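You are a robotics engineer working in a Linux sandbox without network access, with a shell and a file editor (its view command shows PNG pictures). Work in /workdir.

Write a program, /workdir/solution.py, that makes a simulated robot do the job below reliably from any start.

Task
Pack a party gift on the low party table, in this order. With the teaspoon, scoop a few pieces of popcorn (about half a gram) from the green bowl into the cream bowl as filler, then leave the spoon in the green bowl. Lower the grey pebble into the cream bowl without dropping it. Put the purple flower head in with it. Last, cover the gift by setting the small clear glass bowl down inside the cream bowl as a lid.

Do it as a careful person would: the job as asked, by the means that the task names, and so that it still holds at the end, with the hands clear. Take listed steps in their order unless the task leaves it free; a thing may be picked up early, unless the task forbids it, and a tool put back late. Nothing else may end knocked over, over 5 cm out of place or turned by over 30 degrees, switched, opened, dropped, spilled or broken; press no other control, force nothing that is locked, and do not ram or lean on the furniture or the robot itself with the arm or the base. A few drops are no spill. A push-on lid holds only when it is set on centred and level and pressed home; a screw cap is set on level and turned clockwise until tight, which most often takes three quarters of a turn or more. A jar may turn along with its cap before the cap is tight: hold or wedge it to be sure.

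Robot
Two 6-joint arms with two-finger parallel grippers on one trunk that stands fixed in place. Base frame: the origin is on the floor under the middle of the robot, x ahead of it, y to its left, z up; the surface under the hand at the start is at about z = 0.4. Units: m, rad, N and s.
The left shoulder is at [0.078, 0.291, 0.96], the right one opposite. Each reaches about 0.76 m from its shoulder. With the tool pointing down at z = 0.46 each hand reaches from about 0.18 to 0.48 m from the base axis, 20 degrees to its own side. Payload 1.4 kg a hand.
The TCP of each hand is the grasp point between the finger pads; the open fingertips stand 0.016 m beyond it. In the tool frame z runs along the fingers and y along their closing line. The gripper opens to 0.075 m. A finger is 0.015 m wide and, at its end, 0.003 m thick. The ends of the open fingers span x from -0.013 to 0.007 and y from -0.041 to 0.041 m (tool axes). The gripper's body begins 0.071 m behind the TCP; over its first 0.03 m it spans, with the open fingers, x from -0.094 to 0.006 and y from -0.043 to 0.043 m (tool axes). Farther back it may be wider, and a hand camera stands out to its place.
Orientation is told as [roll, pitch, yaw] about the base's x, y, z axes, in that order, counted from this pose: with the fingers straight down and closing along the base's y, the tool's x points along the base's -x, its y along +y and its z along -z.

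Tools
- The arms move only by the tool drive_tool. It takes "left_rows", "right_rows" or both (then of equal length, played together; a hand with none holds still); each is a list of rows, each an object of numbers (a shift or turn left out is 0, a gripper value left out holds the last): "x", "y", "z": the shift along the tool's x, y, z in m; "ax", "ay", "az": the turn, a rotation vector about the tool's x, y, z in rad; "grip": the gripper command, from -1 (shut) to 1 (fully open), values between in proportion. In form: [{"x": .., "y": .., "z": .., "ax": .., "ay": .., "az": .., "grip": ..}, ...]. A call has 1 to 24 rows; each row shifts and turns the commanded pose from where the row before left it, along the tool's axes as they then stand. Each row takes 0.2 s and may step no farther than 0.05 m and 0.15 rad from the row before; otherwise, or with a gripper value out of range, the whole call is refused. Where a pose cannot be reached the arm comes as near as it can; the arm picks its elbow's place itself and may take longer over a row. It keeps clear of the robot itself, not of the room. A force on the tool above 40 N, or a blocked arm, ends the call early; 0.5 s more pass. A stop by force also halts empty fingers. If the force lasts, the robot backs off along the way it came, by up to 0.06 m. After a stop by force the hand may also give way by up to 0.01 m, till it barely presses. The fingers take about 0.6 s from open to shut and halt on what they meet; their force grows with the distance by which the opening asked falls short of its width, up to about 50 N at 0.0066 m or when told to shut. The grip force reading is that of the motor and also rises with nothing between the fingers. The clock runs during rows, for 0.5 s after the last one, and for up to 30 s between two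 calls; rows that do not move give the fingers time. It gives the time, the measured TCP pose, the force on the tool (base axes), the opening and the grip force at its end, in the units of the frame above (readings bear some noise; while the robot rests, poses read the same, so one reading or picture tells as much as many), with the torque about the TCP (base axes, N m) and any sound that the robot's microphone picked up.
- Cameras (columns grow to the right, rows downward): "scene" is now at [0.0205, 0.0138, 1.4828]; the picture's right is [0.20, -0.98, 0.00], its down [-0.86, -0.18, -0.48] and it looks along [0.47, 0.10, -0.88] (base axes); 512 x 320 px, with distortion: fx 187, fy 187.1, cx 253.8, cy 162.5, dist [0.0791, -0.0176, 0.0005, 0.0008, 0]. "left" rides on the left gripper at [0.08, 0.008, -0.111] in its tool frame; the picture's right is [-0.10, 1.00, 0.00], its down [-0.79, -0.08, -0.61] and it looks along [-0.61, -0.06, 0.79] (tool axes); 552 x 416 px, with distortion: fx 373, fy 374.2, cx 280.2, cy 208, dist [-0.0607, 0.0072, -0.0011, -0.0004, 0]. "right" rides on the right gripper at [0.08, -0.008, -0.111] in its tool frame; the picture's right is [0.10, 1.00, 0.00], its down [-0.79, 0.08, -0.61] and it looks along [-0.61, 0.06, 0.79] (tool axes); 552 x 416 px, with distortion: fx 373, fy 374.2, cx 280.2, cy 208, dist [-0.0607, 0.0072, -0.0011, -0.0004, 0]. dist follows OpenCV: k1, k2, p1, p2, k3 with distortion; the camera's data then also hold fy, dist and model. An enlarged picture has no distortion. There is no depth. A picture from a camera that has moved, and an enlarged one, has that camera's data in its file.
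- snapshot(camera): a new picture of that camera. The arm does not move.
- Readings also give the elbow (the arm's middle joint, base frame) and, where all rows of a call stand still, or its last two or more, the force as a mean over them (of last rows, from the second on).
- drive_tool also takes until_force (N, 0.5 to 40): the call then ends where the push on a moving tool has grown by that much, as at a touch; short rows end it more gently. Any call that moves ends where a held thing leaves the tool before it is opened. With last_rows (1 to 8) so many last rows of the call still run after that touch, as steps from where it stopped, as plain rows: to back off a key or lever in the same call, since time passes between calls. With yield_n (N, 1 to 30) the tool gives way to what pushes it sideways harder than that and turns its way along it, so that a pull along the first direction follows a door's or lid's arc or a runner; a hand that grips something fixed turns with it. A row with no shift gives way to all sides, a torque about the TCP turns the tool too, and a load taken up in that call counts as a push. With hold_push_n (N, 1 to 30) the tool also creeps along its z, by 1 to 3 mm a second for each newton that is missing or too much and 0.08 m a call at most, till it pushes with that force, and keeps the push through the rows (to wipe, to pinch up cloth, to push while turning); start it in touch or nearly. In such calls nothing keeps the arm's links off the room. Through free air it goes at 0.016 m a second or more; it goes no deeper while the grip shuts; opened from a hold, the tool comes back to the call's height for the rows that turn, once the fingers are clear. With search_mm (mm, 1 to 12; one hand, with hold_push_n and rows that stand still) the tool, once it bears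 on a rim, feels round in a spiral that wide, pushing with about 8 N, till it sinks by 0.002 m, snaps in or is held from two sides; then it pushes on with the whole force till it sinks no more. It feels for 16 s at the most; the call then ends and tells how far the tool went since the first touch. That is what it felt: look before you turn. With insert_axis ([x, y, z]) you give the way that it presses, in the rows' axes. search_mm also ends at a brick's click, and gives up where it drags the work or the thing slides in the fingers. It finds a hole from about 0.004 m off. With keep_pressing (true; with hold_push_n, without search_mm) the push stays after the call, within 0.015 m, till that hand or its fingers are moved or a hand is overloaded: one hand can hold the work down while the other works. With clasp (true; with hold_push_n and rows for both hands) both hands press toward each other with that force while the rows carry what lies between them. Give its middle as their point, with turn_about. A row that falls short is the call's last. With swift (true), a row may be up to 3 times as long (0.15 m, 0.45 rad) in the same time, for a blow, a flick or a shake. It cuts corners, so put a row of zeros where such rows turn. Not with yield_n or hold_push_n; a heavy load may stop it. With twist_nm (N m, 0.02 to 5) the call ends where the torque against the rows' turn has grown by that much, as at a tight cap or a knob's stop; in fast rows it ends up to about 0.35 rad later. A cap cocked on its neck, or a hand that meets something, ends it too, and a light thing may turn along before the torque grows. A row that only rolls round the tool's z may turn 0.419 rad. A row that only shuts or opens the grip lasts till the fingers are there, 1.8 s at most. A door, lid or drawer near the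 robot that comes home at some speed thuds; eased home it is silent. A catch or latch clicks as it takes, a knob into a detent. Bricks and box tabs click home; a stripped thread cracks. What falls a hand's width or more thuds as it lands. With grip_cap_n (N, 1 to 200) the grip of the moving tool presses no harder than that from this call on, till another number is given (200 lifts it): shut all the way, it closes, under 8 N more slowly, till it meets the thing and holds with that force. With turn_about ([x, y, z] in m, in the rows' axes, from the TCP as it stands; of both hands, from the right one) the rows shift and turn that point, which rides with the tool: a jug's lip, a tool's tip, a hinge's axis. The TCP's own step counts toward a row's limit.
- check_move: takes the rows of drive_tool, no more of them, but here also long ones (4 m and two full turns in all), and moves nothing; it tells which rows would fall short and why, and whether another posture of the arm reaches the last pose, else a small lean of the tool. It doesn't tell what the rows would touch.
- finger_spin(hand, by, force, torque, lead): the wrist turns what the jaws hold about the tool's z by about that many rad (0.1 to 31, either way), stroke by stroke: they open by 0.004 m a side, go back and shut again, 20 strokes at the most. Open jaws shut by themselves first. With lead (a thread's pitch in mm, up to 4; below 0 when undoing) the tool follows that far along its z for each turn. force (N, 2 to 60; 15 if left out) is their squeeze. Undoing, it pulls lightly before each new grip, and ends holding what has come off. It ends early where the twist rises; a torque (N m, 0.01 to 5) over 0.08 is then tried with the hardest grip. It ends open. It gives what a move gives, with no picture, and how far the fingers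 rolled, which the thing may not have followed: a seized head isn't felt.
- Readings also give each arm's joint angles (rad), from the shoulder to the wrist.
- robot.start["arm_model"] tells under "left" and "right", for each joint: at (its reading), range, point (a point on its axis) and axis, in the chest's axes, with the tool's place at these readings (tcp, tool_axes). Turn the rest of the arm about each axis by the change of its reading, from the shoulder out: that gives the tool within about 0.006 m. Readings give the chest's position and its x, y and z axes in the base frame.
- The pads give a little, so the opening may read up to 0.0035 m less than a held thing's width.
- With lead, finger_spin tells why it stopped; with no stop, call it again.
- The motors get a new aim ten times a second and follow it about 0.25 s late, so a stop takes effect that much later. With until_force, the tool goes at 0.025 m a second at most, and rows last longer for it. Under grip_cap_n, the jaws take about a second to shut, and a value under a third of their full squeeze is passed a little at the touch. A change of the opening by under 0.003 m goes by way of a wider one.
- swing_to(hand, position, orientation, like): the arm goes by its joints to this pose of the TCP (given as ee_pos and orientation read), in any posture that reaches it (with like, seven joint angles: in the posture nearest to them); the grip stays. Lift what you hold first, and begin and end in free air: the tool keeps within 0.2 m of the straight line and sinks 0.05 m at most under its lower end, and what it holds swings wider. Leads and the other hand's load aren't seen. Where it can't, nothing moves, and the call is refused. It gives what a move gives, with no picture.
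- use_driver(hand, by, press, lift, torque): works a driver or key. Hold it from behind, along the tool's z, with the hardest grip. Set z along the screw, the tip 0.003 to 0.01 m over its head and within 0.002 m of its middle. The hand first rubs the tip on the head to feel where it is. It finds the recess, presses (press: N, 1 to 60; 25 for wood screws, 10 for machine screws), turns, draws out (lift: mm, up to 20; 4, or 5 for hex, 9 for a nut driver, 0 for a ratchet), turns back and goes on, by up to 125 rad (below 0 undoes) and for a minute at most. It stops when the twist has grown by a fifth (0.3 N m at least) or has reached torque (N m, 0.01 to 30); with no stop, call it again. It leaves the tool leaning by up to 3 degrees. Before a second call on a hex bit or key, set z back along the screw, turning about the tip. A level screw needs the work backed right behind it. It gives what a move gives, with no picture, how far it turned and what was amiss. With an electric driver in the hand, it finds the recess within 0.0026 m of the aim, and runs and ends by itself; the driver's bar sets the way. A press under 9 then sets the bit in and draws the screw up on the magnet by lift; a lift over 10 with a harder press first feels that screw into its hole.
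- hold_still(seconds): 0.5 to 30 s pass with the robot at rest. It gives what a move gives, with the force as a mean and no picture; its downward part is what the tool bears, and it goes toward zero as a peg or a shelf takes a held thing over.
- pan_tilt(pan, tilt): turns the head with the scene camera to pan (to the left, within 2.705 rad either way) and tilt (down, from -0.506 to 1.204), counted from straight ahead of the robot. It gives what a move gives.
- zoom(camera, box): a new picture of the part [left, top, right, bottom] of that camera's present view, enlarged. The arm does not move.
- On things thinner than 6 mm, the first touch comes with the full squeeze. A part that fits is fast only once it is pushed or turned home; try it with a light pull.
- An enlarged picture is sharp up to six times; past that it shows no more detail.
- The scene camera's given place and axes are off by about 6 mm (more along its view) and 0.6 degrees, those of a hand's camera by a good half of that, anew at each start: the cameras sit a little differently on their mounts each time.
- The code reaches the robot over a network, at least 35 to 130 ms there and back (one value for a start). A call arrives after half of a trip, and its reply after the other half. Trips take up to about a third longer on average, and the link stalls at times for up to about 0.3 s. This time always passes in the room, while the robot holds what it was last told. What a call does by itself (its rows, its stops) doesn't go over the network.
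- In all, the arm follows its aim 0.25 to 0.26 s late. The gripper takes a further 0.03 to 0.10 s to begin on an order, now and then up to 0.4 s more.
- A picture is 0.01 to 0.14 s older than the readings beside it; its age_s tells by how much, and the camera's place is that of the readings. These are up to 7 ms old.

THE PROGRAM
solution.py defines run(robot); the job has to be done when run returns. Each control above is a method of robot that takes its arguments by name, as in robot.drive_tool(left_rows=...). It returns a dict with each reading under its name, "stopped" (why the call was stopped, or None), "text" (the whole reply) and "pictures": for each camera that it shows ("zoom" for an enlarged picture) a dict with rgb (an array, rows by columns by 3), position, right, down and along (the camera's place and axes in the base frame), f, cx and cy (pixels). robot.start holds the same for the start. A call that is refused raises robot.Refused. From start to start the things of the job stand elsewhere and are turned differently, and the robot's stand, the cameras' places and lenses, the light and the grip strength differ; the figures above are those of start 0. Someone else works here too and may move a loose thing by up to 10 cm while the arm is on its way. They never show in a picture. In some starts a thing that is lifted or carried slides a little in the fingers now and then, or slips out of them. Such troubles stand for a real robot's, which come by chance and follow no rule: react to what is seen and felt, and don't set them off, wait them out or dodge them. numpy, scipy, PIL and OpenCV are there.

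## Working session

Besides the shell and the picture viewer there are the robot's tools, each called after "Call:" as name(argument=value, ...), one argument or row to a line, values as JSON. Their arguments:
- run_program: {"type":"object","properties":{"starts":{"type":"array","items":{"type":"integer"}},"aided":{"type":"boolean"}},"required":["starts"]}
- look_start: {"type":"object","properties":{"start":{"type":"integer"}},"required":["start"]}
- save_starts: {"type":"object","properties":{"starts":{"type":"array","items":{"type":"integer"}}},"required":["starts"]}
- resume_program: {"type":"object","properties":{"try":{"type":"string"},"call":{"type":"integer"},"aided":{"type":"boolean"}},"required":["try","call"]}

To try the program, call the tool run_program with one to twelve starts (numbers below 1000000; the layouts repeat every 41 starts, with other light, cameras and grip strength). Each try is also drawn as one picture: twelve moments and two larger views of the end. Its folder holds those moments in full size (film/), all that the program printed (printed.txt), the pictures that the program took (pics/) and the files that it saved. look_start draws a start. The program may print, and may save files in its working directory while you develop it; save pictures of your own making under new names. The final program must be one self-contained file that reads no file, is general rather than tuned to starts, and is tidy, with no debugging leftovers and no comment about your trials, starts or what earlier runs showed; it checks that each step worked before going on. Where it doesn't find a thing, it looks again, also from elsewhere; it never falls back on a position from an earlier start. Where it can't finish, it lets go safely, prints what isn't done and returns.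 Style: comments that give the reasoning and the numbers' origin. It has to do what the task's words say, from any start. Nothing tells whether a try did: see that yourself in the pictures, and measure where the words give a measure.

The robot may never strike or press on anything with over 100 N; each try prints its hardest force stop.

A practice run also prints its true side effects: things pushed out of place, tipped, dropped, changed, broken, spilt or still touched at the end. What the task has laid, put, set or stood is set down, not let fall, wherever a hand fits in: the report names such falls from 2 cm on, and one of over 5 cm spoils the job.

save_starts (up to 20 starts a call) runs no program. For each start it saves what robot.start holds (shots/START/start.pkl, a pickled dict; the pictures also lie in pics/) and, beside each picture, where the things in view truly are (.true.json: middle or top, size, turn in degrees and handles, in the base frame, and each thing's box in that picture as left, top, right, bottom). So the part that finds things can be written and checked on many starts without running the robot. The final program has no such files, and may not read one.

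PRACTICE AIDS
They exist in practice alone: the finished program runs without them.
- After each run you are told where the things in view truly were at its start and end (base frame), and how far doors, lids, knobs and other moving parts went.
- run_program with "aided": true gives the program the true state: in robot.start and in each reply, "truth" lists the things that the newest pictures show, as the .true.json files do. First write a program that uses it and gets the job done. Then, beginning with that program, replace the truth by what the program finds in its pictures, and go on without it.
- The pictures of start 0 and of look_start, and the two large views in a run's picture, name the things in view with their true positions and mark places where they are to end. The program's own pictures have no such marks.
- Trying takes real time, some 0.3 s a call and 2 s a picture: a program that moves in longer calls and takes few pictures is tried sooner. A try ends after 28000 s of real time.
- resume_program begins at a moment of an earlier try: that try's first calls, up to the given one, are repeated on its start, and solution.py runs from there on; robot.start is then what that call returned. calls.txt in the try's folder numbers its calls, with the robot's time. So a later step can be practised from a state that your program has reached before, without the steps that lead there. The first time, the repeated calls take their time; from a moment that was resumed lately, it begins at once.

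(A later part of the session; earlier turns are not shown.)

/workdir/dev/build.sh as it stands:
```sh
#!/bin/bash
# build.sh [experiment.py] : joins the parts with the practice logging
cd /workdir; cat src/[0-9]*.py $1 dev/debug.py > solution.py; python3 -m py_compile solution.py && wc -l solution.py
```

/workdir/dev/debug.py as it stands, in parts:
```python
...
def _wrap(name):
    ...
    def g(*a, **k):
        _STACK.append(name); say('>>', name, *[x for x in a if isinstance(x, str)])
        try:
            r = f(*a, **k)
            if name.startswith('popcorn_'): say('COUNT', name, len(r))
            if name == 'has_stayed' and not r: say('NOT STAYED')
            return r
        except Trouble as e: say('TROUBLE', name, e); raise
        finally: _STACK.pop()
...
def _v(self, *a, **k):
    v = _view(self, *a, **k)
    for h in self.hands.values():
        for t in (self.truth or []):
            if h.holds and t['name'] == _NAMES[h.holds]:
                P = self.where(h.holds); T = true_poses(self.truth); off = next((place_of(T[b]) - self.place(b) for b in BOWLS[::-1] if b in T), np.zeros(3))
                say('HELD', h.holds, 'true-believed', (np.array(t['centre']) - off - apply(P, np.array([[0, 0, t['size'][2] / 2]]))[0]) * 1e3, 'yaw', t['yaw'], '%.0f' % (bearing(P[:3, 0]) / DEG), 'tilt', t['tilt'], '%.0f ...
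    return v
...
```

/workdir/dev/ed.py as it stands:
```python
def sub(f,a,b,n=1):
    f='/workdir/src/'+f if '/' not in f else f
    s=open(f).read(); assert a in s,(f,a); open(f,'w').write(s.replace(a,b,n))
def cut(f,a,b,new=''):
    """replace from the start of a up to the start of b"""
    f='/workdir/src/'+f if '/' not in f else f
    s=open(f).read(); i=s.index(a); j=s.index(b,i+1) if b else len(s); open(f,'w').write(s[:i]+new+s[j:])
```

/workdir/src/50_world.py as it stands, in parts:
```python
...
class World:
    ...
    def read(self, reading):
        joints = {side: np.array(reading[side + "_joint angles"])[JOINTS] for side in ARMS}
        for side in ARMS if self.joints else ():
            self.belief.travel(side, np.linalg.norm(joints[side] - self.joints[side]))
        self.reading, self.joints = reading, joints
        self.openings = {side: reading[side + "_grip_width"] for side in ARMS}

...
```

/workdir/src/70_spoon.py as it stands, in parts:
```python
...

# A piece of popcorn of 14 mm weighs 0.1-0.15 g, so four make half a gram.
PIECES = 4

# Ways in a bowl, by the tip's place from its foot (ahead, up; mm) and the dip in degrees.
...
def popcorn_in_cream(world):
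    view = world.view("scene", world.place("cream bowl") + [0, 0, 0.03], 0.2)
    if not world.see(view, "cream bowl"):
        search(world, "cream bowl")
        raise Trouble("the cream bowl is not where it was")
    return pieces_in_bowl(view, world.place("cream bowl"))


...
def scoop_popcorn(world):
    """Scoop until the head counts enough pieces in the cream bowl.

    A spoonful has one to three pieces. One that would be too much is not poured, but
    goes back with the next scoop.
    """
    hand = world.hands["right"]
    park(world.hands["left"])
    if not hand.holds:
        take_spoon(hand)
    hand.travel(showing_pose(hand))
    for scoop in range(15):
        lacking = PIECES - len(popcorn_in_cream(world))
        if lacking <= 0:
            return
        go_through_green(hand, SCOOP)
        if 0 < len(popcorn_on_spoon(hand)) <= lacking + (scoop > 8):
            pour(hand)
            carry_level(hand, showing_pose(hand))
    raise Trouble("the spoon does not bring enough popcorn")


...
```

View /tmp/m.png

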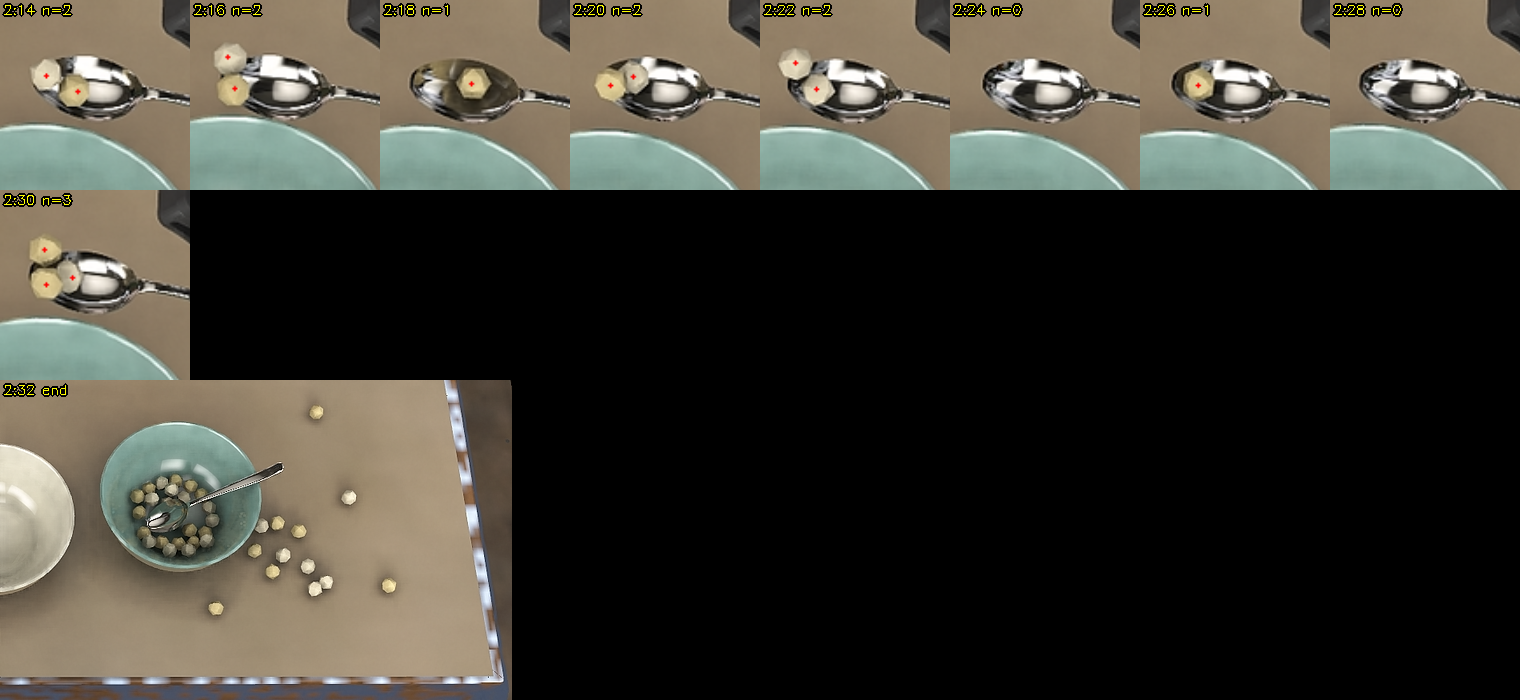

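```bash
cd /workdir && cat > /tmp/e.py <<'E'
exec(open('/workdir/dev/ed.py').read())
sub('70_spoon.py','''# A piece of popcorn of 14 mm weighs 0.1-0.15 g, so four make half a gram.
PIECES = 4
''','''# The arm cannot weigh so little. A 14 mm piece is taken as 0.11 g, at 0.08 g per cubic
# centimetre of popped corn, so that four or five make half a gram.
FEWEST, MOST = 4, 5
''')
sub('70_spoon.py','''        lacking = PIECES - len(popcorn_in_cream(world))
        if lacking <= 0:
            return
''','''        count = len(popcorn_in_cream(world))
        if count >= FEWEST:
            return
''')
sub('70_spoon.py','<= lacking + (scoop > 8):','<= MOST - count:')
sub('70_spoon.py','for scoop in range(15):','for _ in range(10):')
E
python3 /tmp/e.py; dev/build.sh; cat > dev/sum.py <<'E'
# sum.py runnumber : one line per start with what happened
import sys,glob,re
for f in sorted(glob.glob(f'/workdir/runs/{int(sys.argv[1]):03d}_start*/log.txt'),key=lambda f:int(f.split('start')[1].split('/')[0])):
    o=[]; last=None
    for l in open(f):
        t=l[:6].strip(); l=l[7:].strip(); m=None
        if l.startswith('COUNT'): m=('s' if 'spoon' in l else 'c')+l.split()[-1]
        elif l.startswith('TROUBLE'):
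            m=f"[{t} {l[8:]}]"; key=(t,l.split(' ',2)[2])
            if key==last: m=None
            last=key
        elif l.startswith('ODD'): m=f'[{t} {l[:150]}]'
        elif l.startswith('NOT STAYED'): m=f'moved@{t}'
        elif re.match(r'>> (draw_in|shifting_plan|make_way|rake_flower|search|put_down|sweep)',l) and float(t)>20: m=l.split()[1]
        elif re.match(r'. grip 0 ',l): m='w'+l.split()[-2]
        elif l.startswith('TOUCH') and 'load' in l: m=('T' if 'True' in l else 'F')+l.split()[-1]
        elif l.startswith('NOTE'): m=f'<{l[5:]}>'
        elif l.startswith('HELD'):
            v=[float(x) for x in re.findall(r'-?\d+\.?\d*',l)]
            if max(map(abs,v[:3]))>8 or abs(v[5]-v[6])>8: m=f'[{t} {" ".join(l.split()[1:])}]'.replace('true-believed ','')
        elif 'Error' in l: m=l
        if m: o.append(m)
    print(f.split('/')[-2][4:],' '.join(o)[:900])
E
```

```text
2058 solution.py
```

Call:
run_program(
  starts=[2,9,12,16,23,30],
  aided=true,
)

```text
start 2: the program ran to its end; ended at 269 s after 191 calls; force stops 1, the hardest at 40 N; side effects: none; picture: runs/018_start2/film.png
truly, at the start (base frame, m): teaspoon middle [0.491, -0.275, 0.407], turned -6.0 degrees; snack bowl middle [0.472, -0.137, 0.431], turned -6.0 degrees; snack bowl middle [0.45, 0.03, 0.431], turned 180.0 degrees; painted pebble middle [0.492, 0.189, 0.416], turned 180.0 degrees; fresh flower head middle [0.552, 0.319, 0.406], turned 44.0 degrees; glass rinse bowl middle [0.49, 0.19, 0.42], turned 180.0 degrees; fine paint brush middle [0.392, 0.227, 0.403], turned 0.0 degrees; fine paint brush middle [0.385, 0.225, 0.403], turned 0.0 degrees; fine paint brush middle [0.378, 0.223, 0.403], turned 0.0 degrees; fine paint brush middle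 [0.371, 0.221, 0.403], turned -1.0 degrees; fine paint brush middle [0.363, 0.219, 0.403], turned -1.0 degrees; fine paint brush middle [0.356, 0.227, 0.403], turned -1.0 degrees; fine paint brush middle [0.349, 0.225, 0.403], turned -1.0 degrees; glass goblet middle [0.688, 0.049, 0.49], turned 100.0 degrees; large clay pot middle [0.767, 0.193, 0.476], turned 33.0 degrees
truly, at the end (base frame, m): teaspoon middle [0.477, -0.165, 0.442], turned 102.0 degrees; snack bowl middle [0.472, -0.137, 0.431], turned -6.0 degrees; snack bowl middle [0.45, 0.03, 0.431], turned -180.0 degrees; painted pebble middle [0.465, 0.017, 0.415], turned -153.0 degrees; glass rinse bowl middle [0.456, 0.028, 0.447], turned 163.0 degrees; fine paint brush middle [0.356, 0.227, 0.403], turned -1.0 degrees; fine paint brush middle [0.349, 0.225, 0.403], turned -1.0 degrees; fine paint brush middle [0.392, 0.227, 0.403], turned 0.0 degrees; fine paint brush middle [0.385, 0.225, 0.403], turned 0.0 degrees; fine paint brush middle [0.378, 0.223, 0.403], turned 0.0 degrees; fine paint brush middle [0.371, 0.221, 0.403], turned -1.0 degrees; fine paint brush middle [0.363, 0.219, 0.403], turned -1.0 degrees
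truly, parts that move: candle switch slides from 0 (shut) to 9 (open) mm: 9 at the start, 9 to 9 on the way, 9 at the end; flip lid turns from 0 (shut) to 150 (open) degrees: -0 at the start, -0 to -0 on the way, -0 at the end; flip lid turns from 0 (shut) to 150 (open) degrees: -0 at the start, -0 to -0 on the way, -0 at the end; flip lid turns from 0 (shut) to 150 (open) degrees: -0 at the start, -0 to -0 on the way, -0 at the end; flip lid turns from 0 (shut) to 150 (open) degrees: -0 at the start, -0 to -0 on the way, -0 at the end; flip lid turns from 0 (shut) to 150 (open) degrees: -0 at the start, -0 to -0 on the way, -0 at the end
scoop_popcorn: the fingers missed the spoon
put_flower: the flower is not where it was
The gift is packed.

start 9: the program ran to its end; ended at 238 s after 147 calls; force stops 0; side effects: teaspoon is still touched; picture: runs/018_start9/film.png
truly, at the start (base frame, m): teaspoon middle [0.566, -0.37, 0.407], turned -105.0 degrees; snack bowl middle [0.404, -0.179, 0.431], turned 177.0 degrees; snack bowl middle [0.45, -0.02, 0.431], turned 180.0 degrees; painted pebble middle [0.491, 0.139, 0.416], turned 180.0 degrees; fresh flower head middle [0.606, 0.189, 0.406], turned 110.0 degrees; glass rinse bowl middle [0.49, 0.14, 0.42], turned 180.0 degrees; fine paint brush middle [0.363, 0.169, 0.403], turned -1.0 degrees; fine paint brush middle [0.371, 0.171, 0.403], turned -1.0 degrees; fine paint brush middle [0.378, 0.173, 0.403], turned 0.0 degrees; fine paint brush middle [0.385, 0.175, 0.403], turned 0.0 degrees; fine paint brush middle [0.392, 0.177, 0.403], turned 0.0 degrees; fine paint brush middle [0.356, 0.177, 0.403], turned -1.0 degrees; fine paint brush middle [0.349, 0.175, 0.403], turned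 -1.0 degrees; flameless candle middle [0.723, -0.166, 0.473], turned -30.0 degrees; glass goblet middle [0.688, -0.001, 0.49], turned 100.0 degrees; candle switch middle [0.709, -0.192, 0.424], slid to 0.009 (shut 0.0, open 0.009)
truly, at the end (base frame, m): teaspoon middle [0.346, -0.462, 0.686], turned -37.0 degrees; snack bowl middle [0.404, -0.179, 0.431], turned 177.0 degrees; snack bowl middle [0.45, -0.02, 0.431], turned 180.0 degrees; painted pebble middle [0.491, 0.139, 0.416], turned 180.0 degrees; fresh flower head middle [0.606, 0.189, 0.406], turned 110.0 degrees; glass rinse bowl middle [0.49, 0.14, 0.42], turned 180.0 degrees; fine paint brush middle [0.356, 0.177, 0.403], turned -1.0 degrees; fine paint brush middle [0.349, 0.175, 0.403], turned -1.0 degrees; fine paint brush middle [0.392, 0.177, 0.403], turned 0.0 degrees; fine paint brush middle [0.385, 0.175, 0.403], turned 0.0 degrees; fine paint brush middle [0.378, 0.173, 0.403], turned 0.0 degrees; fine paint brush middle [0.371, 0.171, 0.403], turned -1.0 degrees; fine paint brush middle [0.363, 0.169, 0.403], turned -1.0 degrees
truly, parts that move: candle switch slides from 0 (shut) to 9 (open) mm: 9 at the start, 9 to 9 on the way, 9 at the end; flip lid turns from 0 (shut) to 150 (open) degrees: -0 at the start, -0 to -0 on the way, -0 at the end; flip lid turns from 0 (shut) to 150 (open) degrees: -0 at the start, -0 to -0 on the way, -0 at the end; flip lid turns from 0 (shut) to 150 (open) degrees: -0 at the start, -0 to -0 on the way, -0 at the end; flip lid turns from 0 (shut) to 150 (open) degrees: -0 at the start, -0 to -0 on the way, -0 at the end; flip lid turns from 0 (shut) to 150 (open) degrees: -0 at the start, -0 to -0 on the way, -0 at the end; flip lid turns from 0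 (shut) to 150 (open) degrees: -0 at the start, -0 to -0 on the way, -0 at the end
scoop_popcorn: the right arm halted: its load is gone
scoop_popcorn: the spoon is not to be found
scoop_popcorn: the spoon is not to be found
Not done: scoop the popcorn into the cream bowl; leave the spoon in the green bowl; lower the pebble into the cream bowl; put the flower in with it; cover the gift with the glass bowl

start 12: the program ran to its end; ended at 312 s after 200 calls; force stops 0; side effects: none; picture: runs/018_start12/film.png
truly, at the start (base frame, m): teaspoon middle [0.478, -0.355, 0.407], turned -94.0 degrees; snack bowl middle [0.464, -0.152, 0.431], turned 29.0 degrees; snack bowl middle [0.385, 0.035, 0.431], turned 3.0 degrees; painted pebble middle [0.492, 0.189, 0.416], turned 180.0 degrees; fresh flower head middle [0.609, 0.19, 0.406], turned 159.0 degrees; glass rinse bowl middle [0.49, 0.19, 0.42], turned 180.0 degrees; fine paint brush middle [0.363, 0.219, 0.403], turned -1.0 degrees; fine paint brush middle [0.371, 0.221, 0.403], turned -1.0 degrees; fine paint brush middle [0.378, 0.223, 0.403], turned 0.0 degrees; fine paint brush middle [0.385, 0.225, 0.403], turned 0.0 degrees; fine paint brush middle [0.392, 0.227, 0.403], turned 0.0 degrees; fine paint brush middle [0.349, 0.225, 0.403], turned -1.0 degrees; fine paint brush middle [0.356, 0.227, 0.403], turned -1.0 degrees; glass goblet middle [0.688, 0.049, 0.49], turned 100.0 degrees; flameless candle middle [0.723, -0.116, 0.473], turned -30.0 degrees
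truly, at the end (base frame, m): teaspoon middle [0.466, -0.181, 0.443], turned 101.0 degrees; snack bowl middle [0.464, -0.152, 0.431], turned 29.0 degrees; snack bowl middle [0.385, 0.035, 0.431], turned 3.0 degrees; painted pebble middle [0.399, 0.041, 0.415], turned 132.0 degrees; fresh flower head middle [0.365, 0.003, 0.423], turned 30.0 degrees; glass rinse bowl middle [0.393, 0.034, 0.446], turned 116.0 degrees; fine paint brush middle [0.356, 0.227, 0.403], turned -1.0 degrees; fine paint brush middle [0.349, 0.225, 0.403], turned -1.0 degrees; fine paint brush middle [0.392, 0.227, 0.403], turned 0.0 degrees; fine paint brush middle [0.385, 0.225, 0.403], turned 0.0 degrees; fine paint brush middle [0.378, 0.223, 0.403], turned 0.0 degrees; fine paint brush middle [0.371, 0.221, 0.403], turned -1.0 degrees; fine paint brush middle [0.363, 0.219, 0.403], turned -1.0 degrees
truly, parts that move: candle switch slides from 0 (shut) to 9 (open) mm: 9 at the start, 9 to 9 on the way, 9 at the end; flip lid turns from 0 (shut) to 150 (open) degrees: -0 at the start, -0 to -0 on the way, -0 at the end; flip lid turns from 0 (shut) to 150 (open) degrees: -0 at the start, -0 to -0 on the way, -0 at the end; flip lid turns from 0 (shut) to 150 (open) degrees: -0 at the start, -0 to -0 on the way, -0 at the end; flip lid turns from 0 (shut) to 150 (open) degrees: -0 at the start, -0 to -0 on the way, -0 at the end; flip lid turns from 0 (shut) to 150 (open) degrees: -0 at the start, -0 to -0 on the way, -0 at the end
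The gift is packed.

start 16: the program ran to its end; ended at 318 s after 204 calls; force stops 0; side effects: none; picture: runs/018_start16/film.png
truly, at the start (base frame, m): teaspoon middle [0.551, -0.347, 0.407], turned 148.0 degrees; snack bowl middle [0.446, -0.188, 0.431], turned 176.0 degrees; snack bowl middle [0.467, -0.018, 0.431], turned -1.0 degrees; painted pebble middle [0.491, 0.139, 0.416], turned 180.0 degrees; fresh flower head middle [0.532, 0.245, 0.406], turned -178.0 degrees; glass rinse bowl middle [0.49, 0.14, 0.42], turned 180.0 degrees; fine paint brush middle [0.363, 0.169, 0.403], turned -1.0 degrees; fine paint brush middle [0.371, 0.171, 0.403], turned -1.0 degrees; fine paint brush middle [0.378, 0.173, 0.403], turned 0.0 degrees; fine paint brush middle [0.356, 0.177, 0.403], turned -1.0 degrees; fine paint brush middle [0.385, 0.175, 0.403], turned 0.0 degrees; fine paint brush middle [0.349, 0.175, 0.403], turned -1.0 degrees; fine paint brush middle [0.392, 0.177, 0.403], turned 0.0 degrees; glass goblet middle [0.688, -0.001, 0.49], turned 100.0 degrees
truly, at the end (base frame, m): teaspoon middle [0.427, -0.217, 0.444], turned 68.0 degrees; snack bowl middle [0.446, -0.188, 0.431], turned 176.0 degrees; snack bowl middle [0.467, -0.018, 0.431], turned -1.0 degrees; fresh flower head middle [0.451, -0.04, 0.429], turned -108.0 degrees; glass rinse bowl middle [0.472, -0.016, 0.456], turned 153.0 degrees; fine paint brush middle [0.356, 0.177, 0.403], turned -1.0 degrees; fine paint brush middle [0.349, 0.175, 0.403], turned -1.0 degrees; fine paint brush middle [0.392, 0.177, 0.403], turned 0.0 degrees; fine paint brush middle [0.385, 0.175, 0.403], turned 0.0 degrees; fine paint brush middle [0.378, 0.173,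 0.403], turned 0.0 degrees; fine paint brush middle [0.371, 0.171, 0.403], turned -1.0 degrees; fine paint brush middle [0.363, 0.169, 0.403], turned -1.0 degrees
truly, parts that move: candle switch slides from 0 (shut) to 9 (open) mm: 9 at the start, 9 to 9 on the way, 9 at the end; flip lid turns from 0 (shut) to 150 (open) degrees: -0 at the start, -0 to -0 on the way, -0 at the end; flip lid turns from 0 (shut) to 150 (open) degrees: -0 at the start, -0 to -0 on the way, -0 at the end; flip lid turns from 0 (shut) to 150 (open) degrees: -0 at the start, -0 to -0 on the way, -0 at the end; flip lid turns from 0 (shut) to 150 (open) degrees: -0 at the start, -0 to -0 on the way, -0 at the end; flip lid turns from 0 (shut) to 150 (open) degrees: -0 at the start, -0 to -0 on the way, -0 at the end; flip lid turns from 0 (shut) to 150 (open) degrees: -0 at the start, -0 to -0 on the way, -0 at the end
The gift is packed.

start 23: the program ran to its end; ended at 218 s after 136 calls; force stops 0; side effects: teaspoon is still touched; picture: runs/018_start23/film.png
truly, at the start (base frame, m): teaspoon middle [0.487, -0.35, 0.407], turned 109.0 degrees; snack bowl middle [0.39, -0.18, 0.431], turned 180.0 degrees; snack bowl middle [0.338, -0.026, 0.431], turned -180.0 degrees; painted pebble middle [0.441, 0.139, 0.416], turned 180.0 degrees; fresh flower head middle [0.503, 0.274, 0.406], turned -120.0 degrees; glass rinse bowl middle [0.44, 0.14, 0.42], turned 180.0 degrees; fine paint brush middle [0.342, 0.177, 0.403], turned 0.0 degrees; fine paint brush middle [0.335, 0.175, 0.403], turned 0.0 degrees; fine paint brush middle [0.328, 0.173, 0.403], turned 0.0 degrees; fine paint brush middle [0.321, 0.171, 0.403], turned -1.0 degrees; fine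 paint brush middle [0.313, 0.169, 0.403], turned -1.0 degrees; fine paint brush middle [0.306, 0.177, 0.403], turned -1.0 degrees; fine paint brush middle [0.299, 0.175, 0.403], turned -1.0 degrees; glass goblet middle [0.638, -0.001, 0.49], turned 100.0 degrees; flameless candle middle [0.673, -0.166, 0.473], turned -30.0 degrees; flip lid middle [0.76, -0.208, 0.548], turned to -0.0 degrees (shut 0.0, open 150.0)
truly, at the end (base frame, m): teaspoon middle [0.35, -0.457, 0.683], turned -17.0 degrees; snack bowl middle [0.39, -0.18, 0.431], turned 180.0 degrees; snack bowl middle [0.338, -0.026, 0.431], turned -180.0 degrees; painted pebble middle [0.441, 0.139, 0.416], turned 180.0 degrees; fresh flower head middle [0.503, 0.274, 0.406], turned -120.0 degrees; glass rinse bowl middle [0.44, 0.14, 0.42], turned 180.0 degrees; fine paint brush middle [0.306, 0.177, 0.403], turned -1.0 degrees; fine paint brush middle [0.342, 0.177, 0.403], turned 0.0 degrees; fine paint brush middle [0.299, 0.175, 0.403], turned -1.0 degrees; fine paint brush middle [0.335, 0.175, 0.403], turned 0.0 degrees; fine paint brush middle [0.328, 0.173, 0.403], turned 0.0 degrees; fine paint brush middle [0.321, 0.171, 0.403], turned -1.0 degrees; fine paint brush middle [0.313, 0.169, 0.403], turned -1.0 degrees
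truly, parts that move: flip lid turns from 0 (shut) to 150 (open) degrees: -0 at the start, -0 to -0 on the way, -0 at the end; flip lid turns from 0 (shut) to 150 (open) degrees: -0 at the start, -0 to -0 on the way, -0 at the end; flip lid turns from 0 (shut) to 150 (open) degrees: -0 at the start, -0 to -0 on the way, -0 at the end; flip lid turns from 0 (shut) to 150 (open) degrees: -0 at the start, -0 to -0 on the way, -0 at the end; candle switch slides from 0 (shut) to 9 (open) mm: 9 at the start, 9 to 9 on the way, 9 at the end; flip lid turns from 0 (shut) to 150 (open) degrees: -0 at the start, -0 to -0 on the way, -0 at the end; flip lid turns from 0 (shut) to 150 (open) degrees: -0 at the start, -0 to -0 on the way, -0 at the end; flip lid turns from 0 (shut) to 150 (open) degrees: -0 at the start, -0 to -0 on the way, -0 at the end
leave_spoon: the right arm halted: its load is gone
leave_spoon: the spoon is not to be found
leave_spoon: the spoon is not to be found
Not done: leave the spoon in the green bowl; lower the pebble into the cream bowl; put the flower in with it; cover the gift with the glass bowl

start 30: the program ran to its end; ended at 47 s after 37 calls; force stops 0; side effects: none; picture: runs/018_start30/film.png
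truly, at the start (base frame, m): teaspoon middle [0.561, -0.242, 0.407], turned -77.0 degrees; snack bowl middle [0.436, -0.097, 0.431], turned -10.0 degrees; snack bowl middle [0.5, 0.08, 0.431], turned 180.0 degrees; painted pebble middle [0.542, 0.239, 0.416], turned 180.0 degrees; fresh flower head middle [0.542, 0.345, 0.406], turned 64.0 degrees; glass rinse bowl middle [0.54, 0.24, 0.42], turned 180.0 degrees; fine paint brush middle [0.421, 0.271, 0.403], turned -1.0 degrees; fine paint brush middle [0.428, 0.273, 0.403], turned 0.0 degrees; fine paint brush middle [0.413, 0.269, 0.403], turned -1.0 degrees; fine paint brush middle [0.435, 0.275, 0.403], turned 0.0 degrees; fine paint brush middle [0.442, 0.277, 0.403], turned 0.0 degrees; fine paint brush middle [0.406, 0.277, 0.403], turned -1.0 degrees; fine paint brush middle [0.399, 0.275, 0.403], turned -1.0 degrees; glass goblet middle [0.738, 0.099, 0.49], turned 100.0 degrees; large clay pot middle [0.817, 0.243, 0.476], turned 33.0 degrees
truly, at the end (base frame, m): teaspoon middle [0.561, -0.242, 0.407], turned -77.0 degrees; snack bowl middle [0.436, -0.097, 0.431], turned -10.0 degrees; snack bowl middle [0.5, 0.08, 0.431], turned 180.0 degrees; painted pebble middle [0.542, 0.239, 0.416], turned 180.0 degrees; fresh flower head middle [0.542, 0.345, 0.406], turned 64.0 degrees; glass rinse bowl middle [0.54, 0.24, 0.42], turned 180.0 degrees; candle switch middle [0.759, -0.092, 0.424], slid to 0.009 (shut 0.0, open 0.009); flameless candle middle [0.773, -0.066, 0.473], turned -30.0 degrees; paint bottle middle [0.866, -0.142, 0.497], turned 142.0 degrees; flip lid middle [0.866, -0.142, 0.548], turned to -0.0 degrees (shut 0.0, open 150.0); paint bottle middle [0.859, -0.109, 0.497], turned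 149.0 degrees; paint bottle middle [0.881, -0.172, 0.497], turned 131.0 degrees; flip lid middle [0.86, -0.108, 0.548], turned to -0.0 degrees (shut 0.0, open 150.0); flip lid middle [0.881, -0.172, 0.548], turned to -0.0 degrees (shut 0.0, open 150.0); fine paint brush middle [0.399, 0.275, 0.403], turned -1.0 degrees; fine paint brush middle [0.406, 0.277, 0.403], turned -1.0 degrees
truly, parts that move: candle switch slides from 0 (shut) to 9 (open) mm: 9 at the start, 9 to 9 on the way, 9 at the end; flip lid turns from 0 (shut) to 150 (open) degrees: -0 at the start, -0 to -0 on the way, -0 at the end; flip lid turns from 0 (shut) to 150 (open) degrees: -0 at the start, -0 to -0 on the way, -0 at the end; flip lid turns from 0 (shut) to 150 (open) degrees: -0 at the start, -0 to -0 on the way, -0 at the end
scoop_popcorn: the spoon is out of reach
scoop_popcorn: the spoon is out of reach
scoop_popcorn: the spoon is out of reach
Not done: scoop the popcorn into the cream bowl; leave the spoon in the green bowl; lower the pebble into the cream bowl; put the flower in with it; cover the gift with the glass bowl
```

```bash
cd /workdir; python3 dev/sum.py 18
```

```text
start2 [50.9 ODD drive_tool stopped in row 1 (right hand): the force on the tool passed its limit at 40 N (the readings are from after the stop); the commanded pos] w20.4 [51.7 ODD drive_tool None {'stops so far': '1, the hardest at 40 N'}] [51.7 pinch_spoon the fingers missed the spoon] [53.7 ODD hold_still None {'stops so far': '1, the hardest at 40 N'}] [55.1 ODD drive_tool None {'stops so far': '1, the hardest at 40 N'}] [55.9 ODD drive_tool None {'stops so far': '1, the hardest at 40 N'}] [58.6 ODD drive_tool None {'stops so far': '1, the hardest at 40 N'}] [60.0 ODD drive_tool None {'stops so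 far': '1, the hardest at 40 N'}] [62.8 ODD drive_tool None {'stops so far': '1, the hardest at 40 N'}] [64.5 ODD drive_tool None {'stops so far': '1, the hardest at 40 N'}] [65.5 ODD drive_tool None {'stops so far': '1, the hardest at 40 N'}] [67.1 ODD drive_tool None {'stops so far': '1, the hardest
start9 shifting_plan draw_in shifting_plan w4.7 T-3.7 w5.5 [125.4 spoon [ 1.2 -2.1 1. ] yaw 71.0 75 tilt 22 4 w 5.5] c0 [140.5 spoon [-0.4 -0.3 1.6] yaw 72.0 75 tilt 27 4 w 5.1] s2 [150.0 spoon [-0.3 -9.5 -2.6] yaw -49.0 -45 tilt 35 5 w 4.7] [155.6 pour the right arm halted: its load is gone] search [196.4 search the spoon is not to be found] search [235.5 search the spoon is not to be found]
start12 w5.9 c0 s4 c5 c5 w39.5 T8.4 c4 make_way w3.1 rake_flower F4.0 T-1.6 w44.8 w5.6 F26.7
start16 shifting_plan w27.4 T4.4 w5.9 c0 s2 [114.7 spoon [ 3.6 -8.8 -1.8] yaw -24.0 -26 tilt 4 5 w 5.9] c2 s3 c4 c4 w37.2 T8.5 c3 w44.1 moved@263.9 [266.5 flower [13.1 2.4 -5.4] yaw -97.0 61 tilt 24 24 w 44.1] w2.9 moved@297.0 T32.8
start23 shifting_plan w4.8 T-3.3 w5.9 [90.1 spoon [2. 4.4 2.3] yaw 78.0 74 tilt 22 5 w 5.9] c0 [105.5 spoon [1.6 6. 2. ] yaw 79.0 74 tilt 24 4 w 5.9] s3 [110.2 spoon [ 6.2 -2.6 0.9] yaw 34.0 29 tilt 24 5 w 5.6] [126.8 spoon [1.9 6.4 2.4] yaw 79.0 73 tilt 30 5 w 5.6] c3 [129.8 spoon [ 4.4 1.6 -3.1] yaw 76.0 69 tilt 58 48 w 5.6] [141.9 spoon [1.3 6.6 2.8] yaw 81.0 73 tilt 43 4 w 4.8] s0 [141.9 spoon [0.3 6.6 1.8] yaw 85.0 73 tilt 92 4 w 4.8] c4 [144.9 go_through_green the right arm halted: its load is gone] search [181.2 search the spoon is not to be found] search [215.7 search the spoon is not to be found]
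start30 shifting_plan draw_in [36.0 draw_in the spoon is out of reach] shifting_plan draw_in [40.3 draw_in the spoon is out of reach] shifting_plan draw_in [44.5 draw_in the spoon is out of reach]
```

```bash
cd /workdir; ls; ls src dev; wc -l src/*.py; ls runs | tail -20
```

```text
__pycache__
dev
pics
runs
shots
solution.py
src
start0
dev:
ba.py
ba2.py
base0.py
base1.py
build.sh
common.py
debug.py
ed.py
evl.py
exp1.py
exp2.py
exp3.py
exp4.py
exp5.py
exp6.py
exp7.py
exp8.py
kin.py
layouts.pkl
lg.sh
load.py
mock.py
mont.py
plan.py
pnp0.py
pop.py
sheet.py
sum.py
tab.py
tab2.py

src:
10_geometry.py
15_shapes.py
20_belief.py
30_vision.py
32_fingers.py
35_looks.py
37_popcorn.py
40_motion.py
50_world.py
60_planning.py
65_search.py
68_handling.py
70_spoon.py
80_gift.py
90_run.py
  164 src/10_geometry.py
  109 src/15_shapes.py
   90 src/20_belief.py
  285 src/30_vision.py
   14 src/32_fingers.py
  141 src/35_looks.py
   35 src/37_popcorn.py
  179 src/40_motion.py
  158 src/50_world.py
   73 src/60_planning.py
   89 src/65_search.py
   97 src/68_handling.py
  218 src/70_spoon.py
  263 src/80_gift.py
   56 src/90_run.py
 1971 total
008_start8
009_start2
009_start8
010_start2
011_start2
012_start3
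012_start4
012_start9
013_start4
014_start4
015_start2
015_start9
016_start2
017_start2
018_start12
018_start16
018_start2
018_start23
018_start30
018_start9
```

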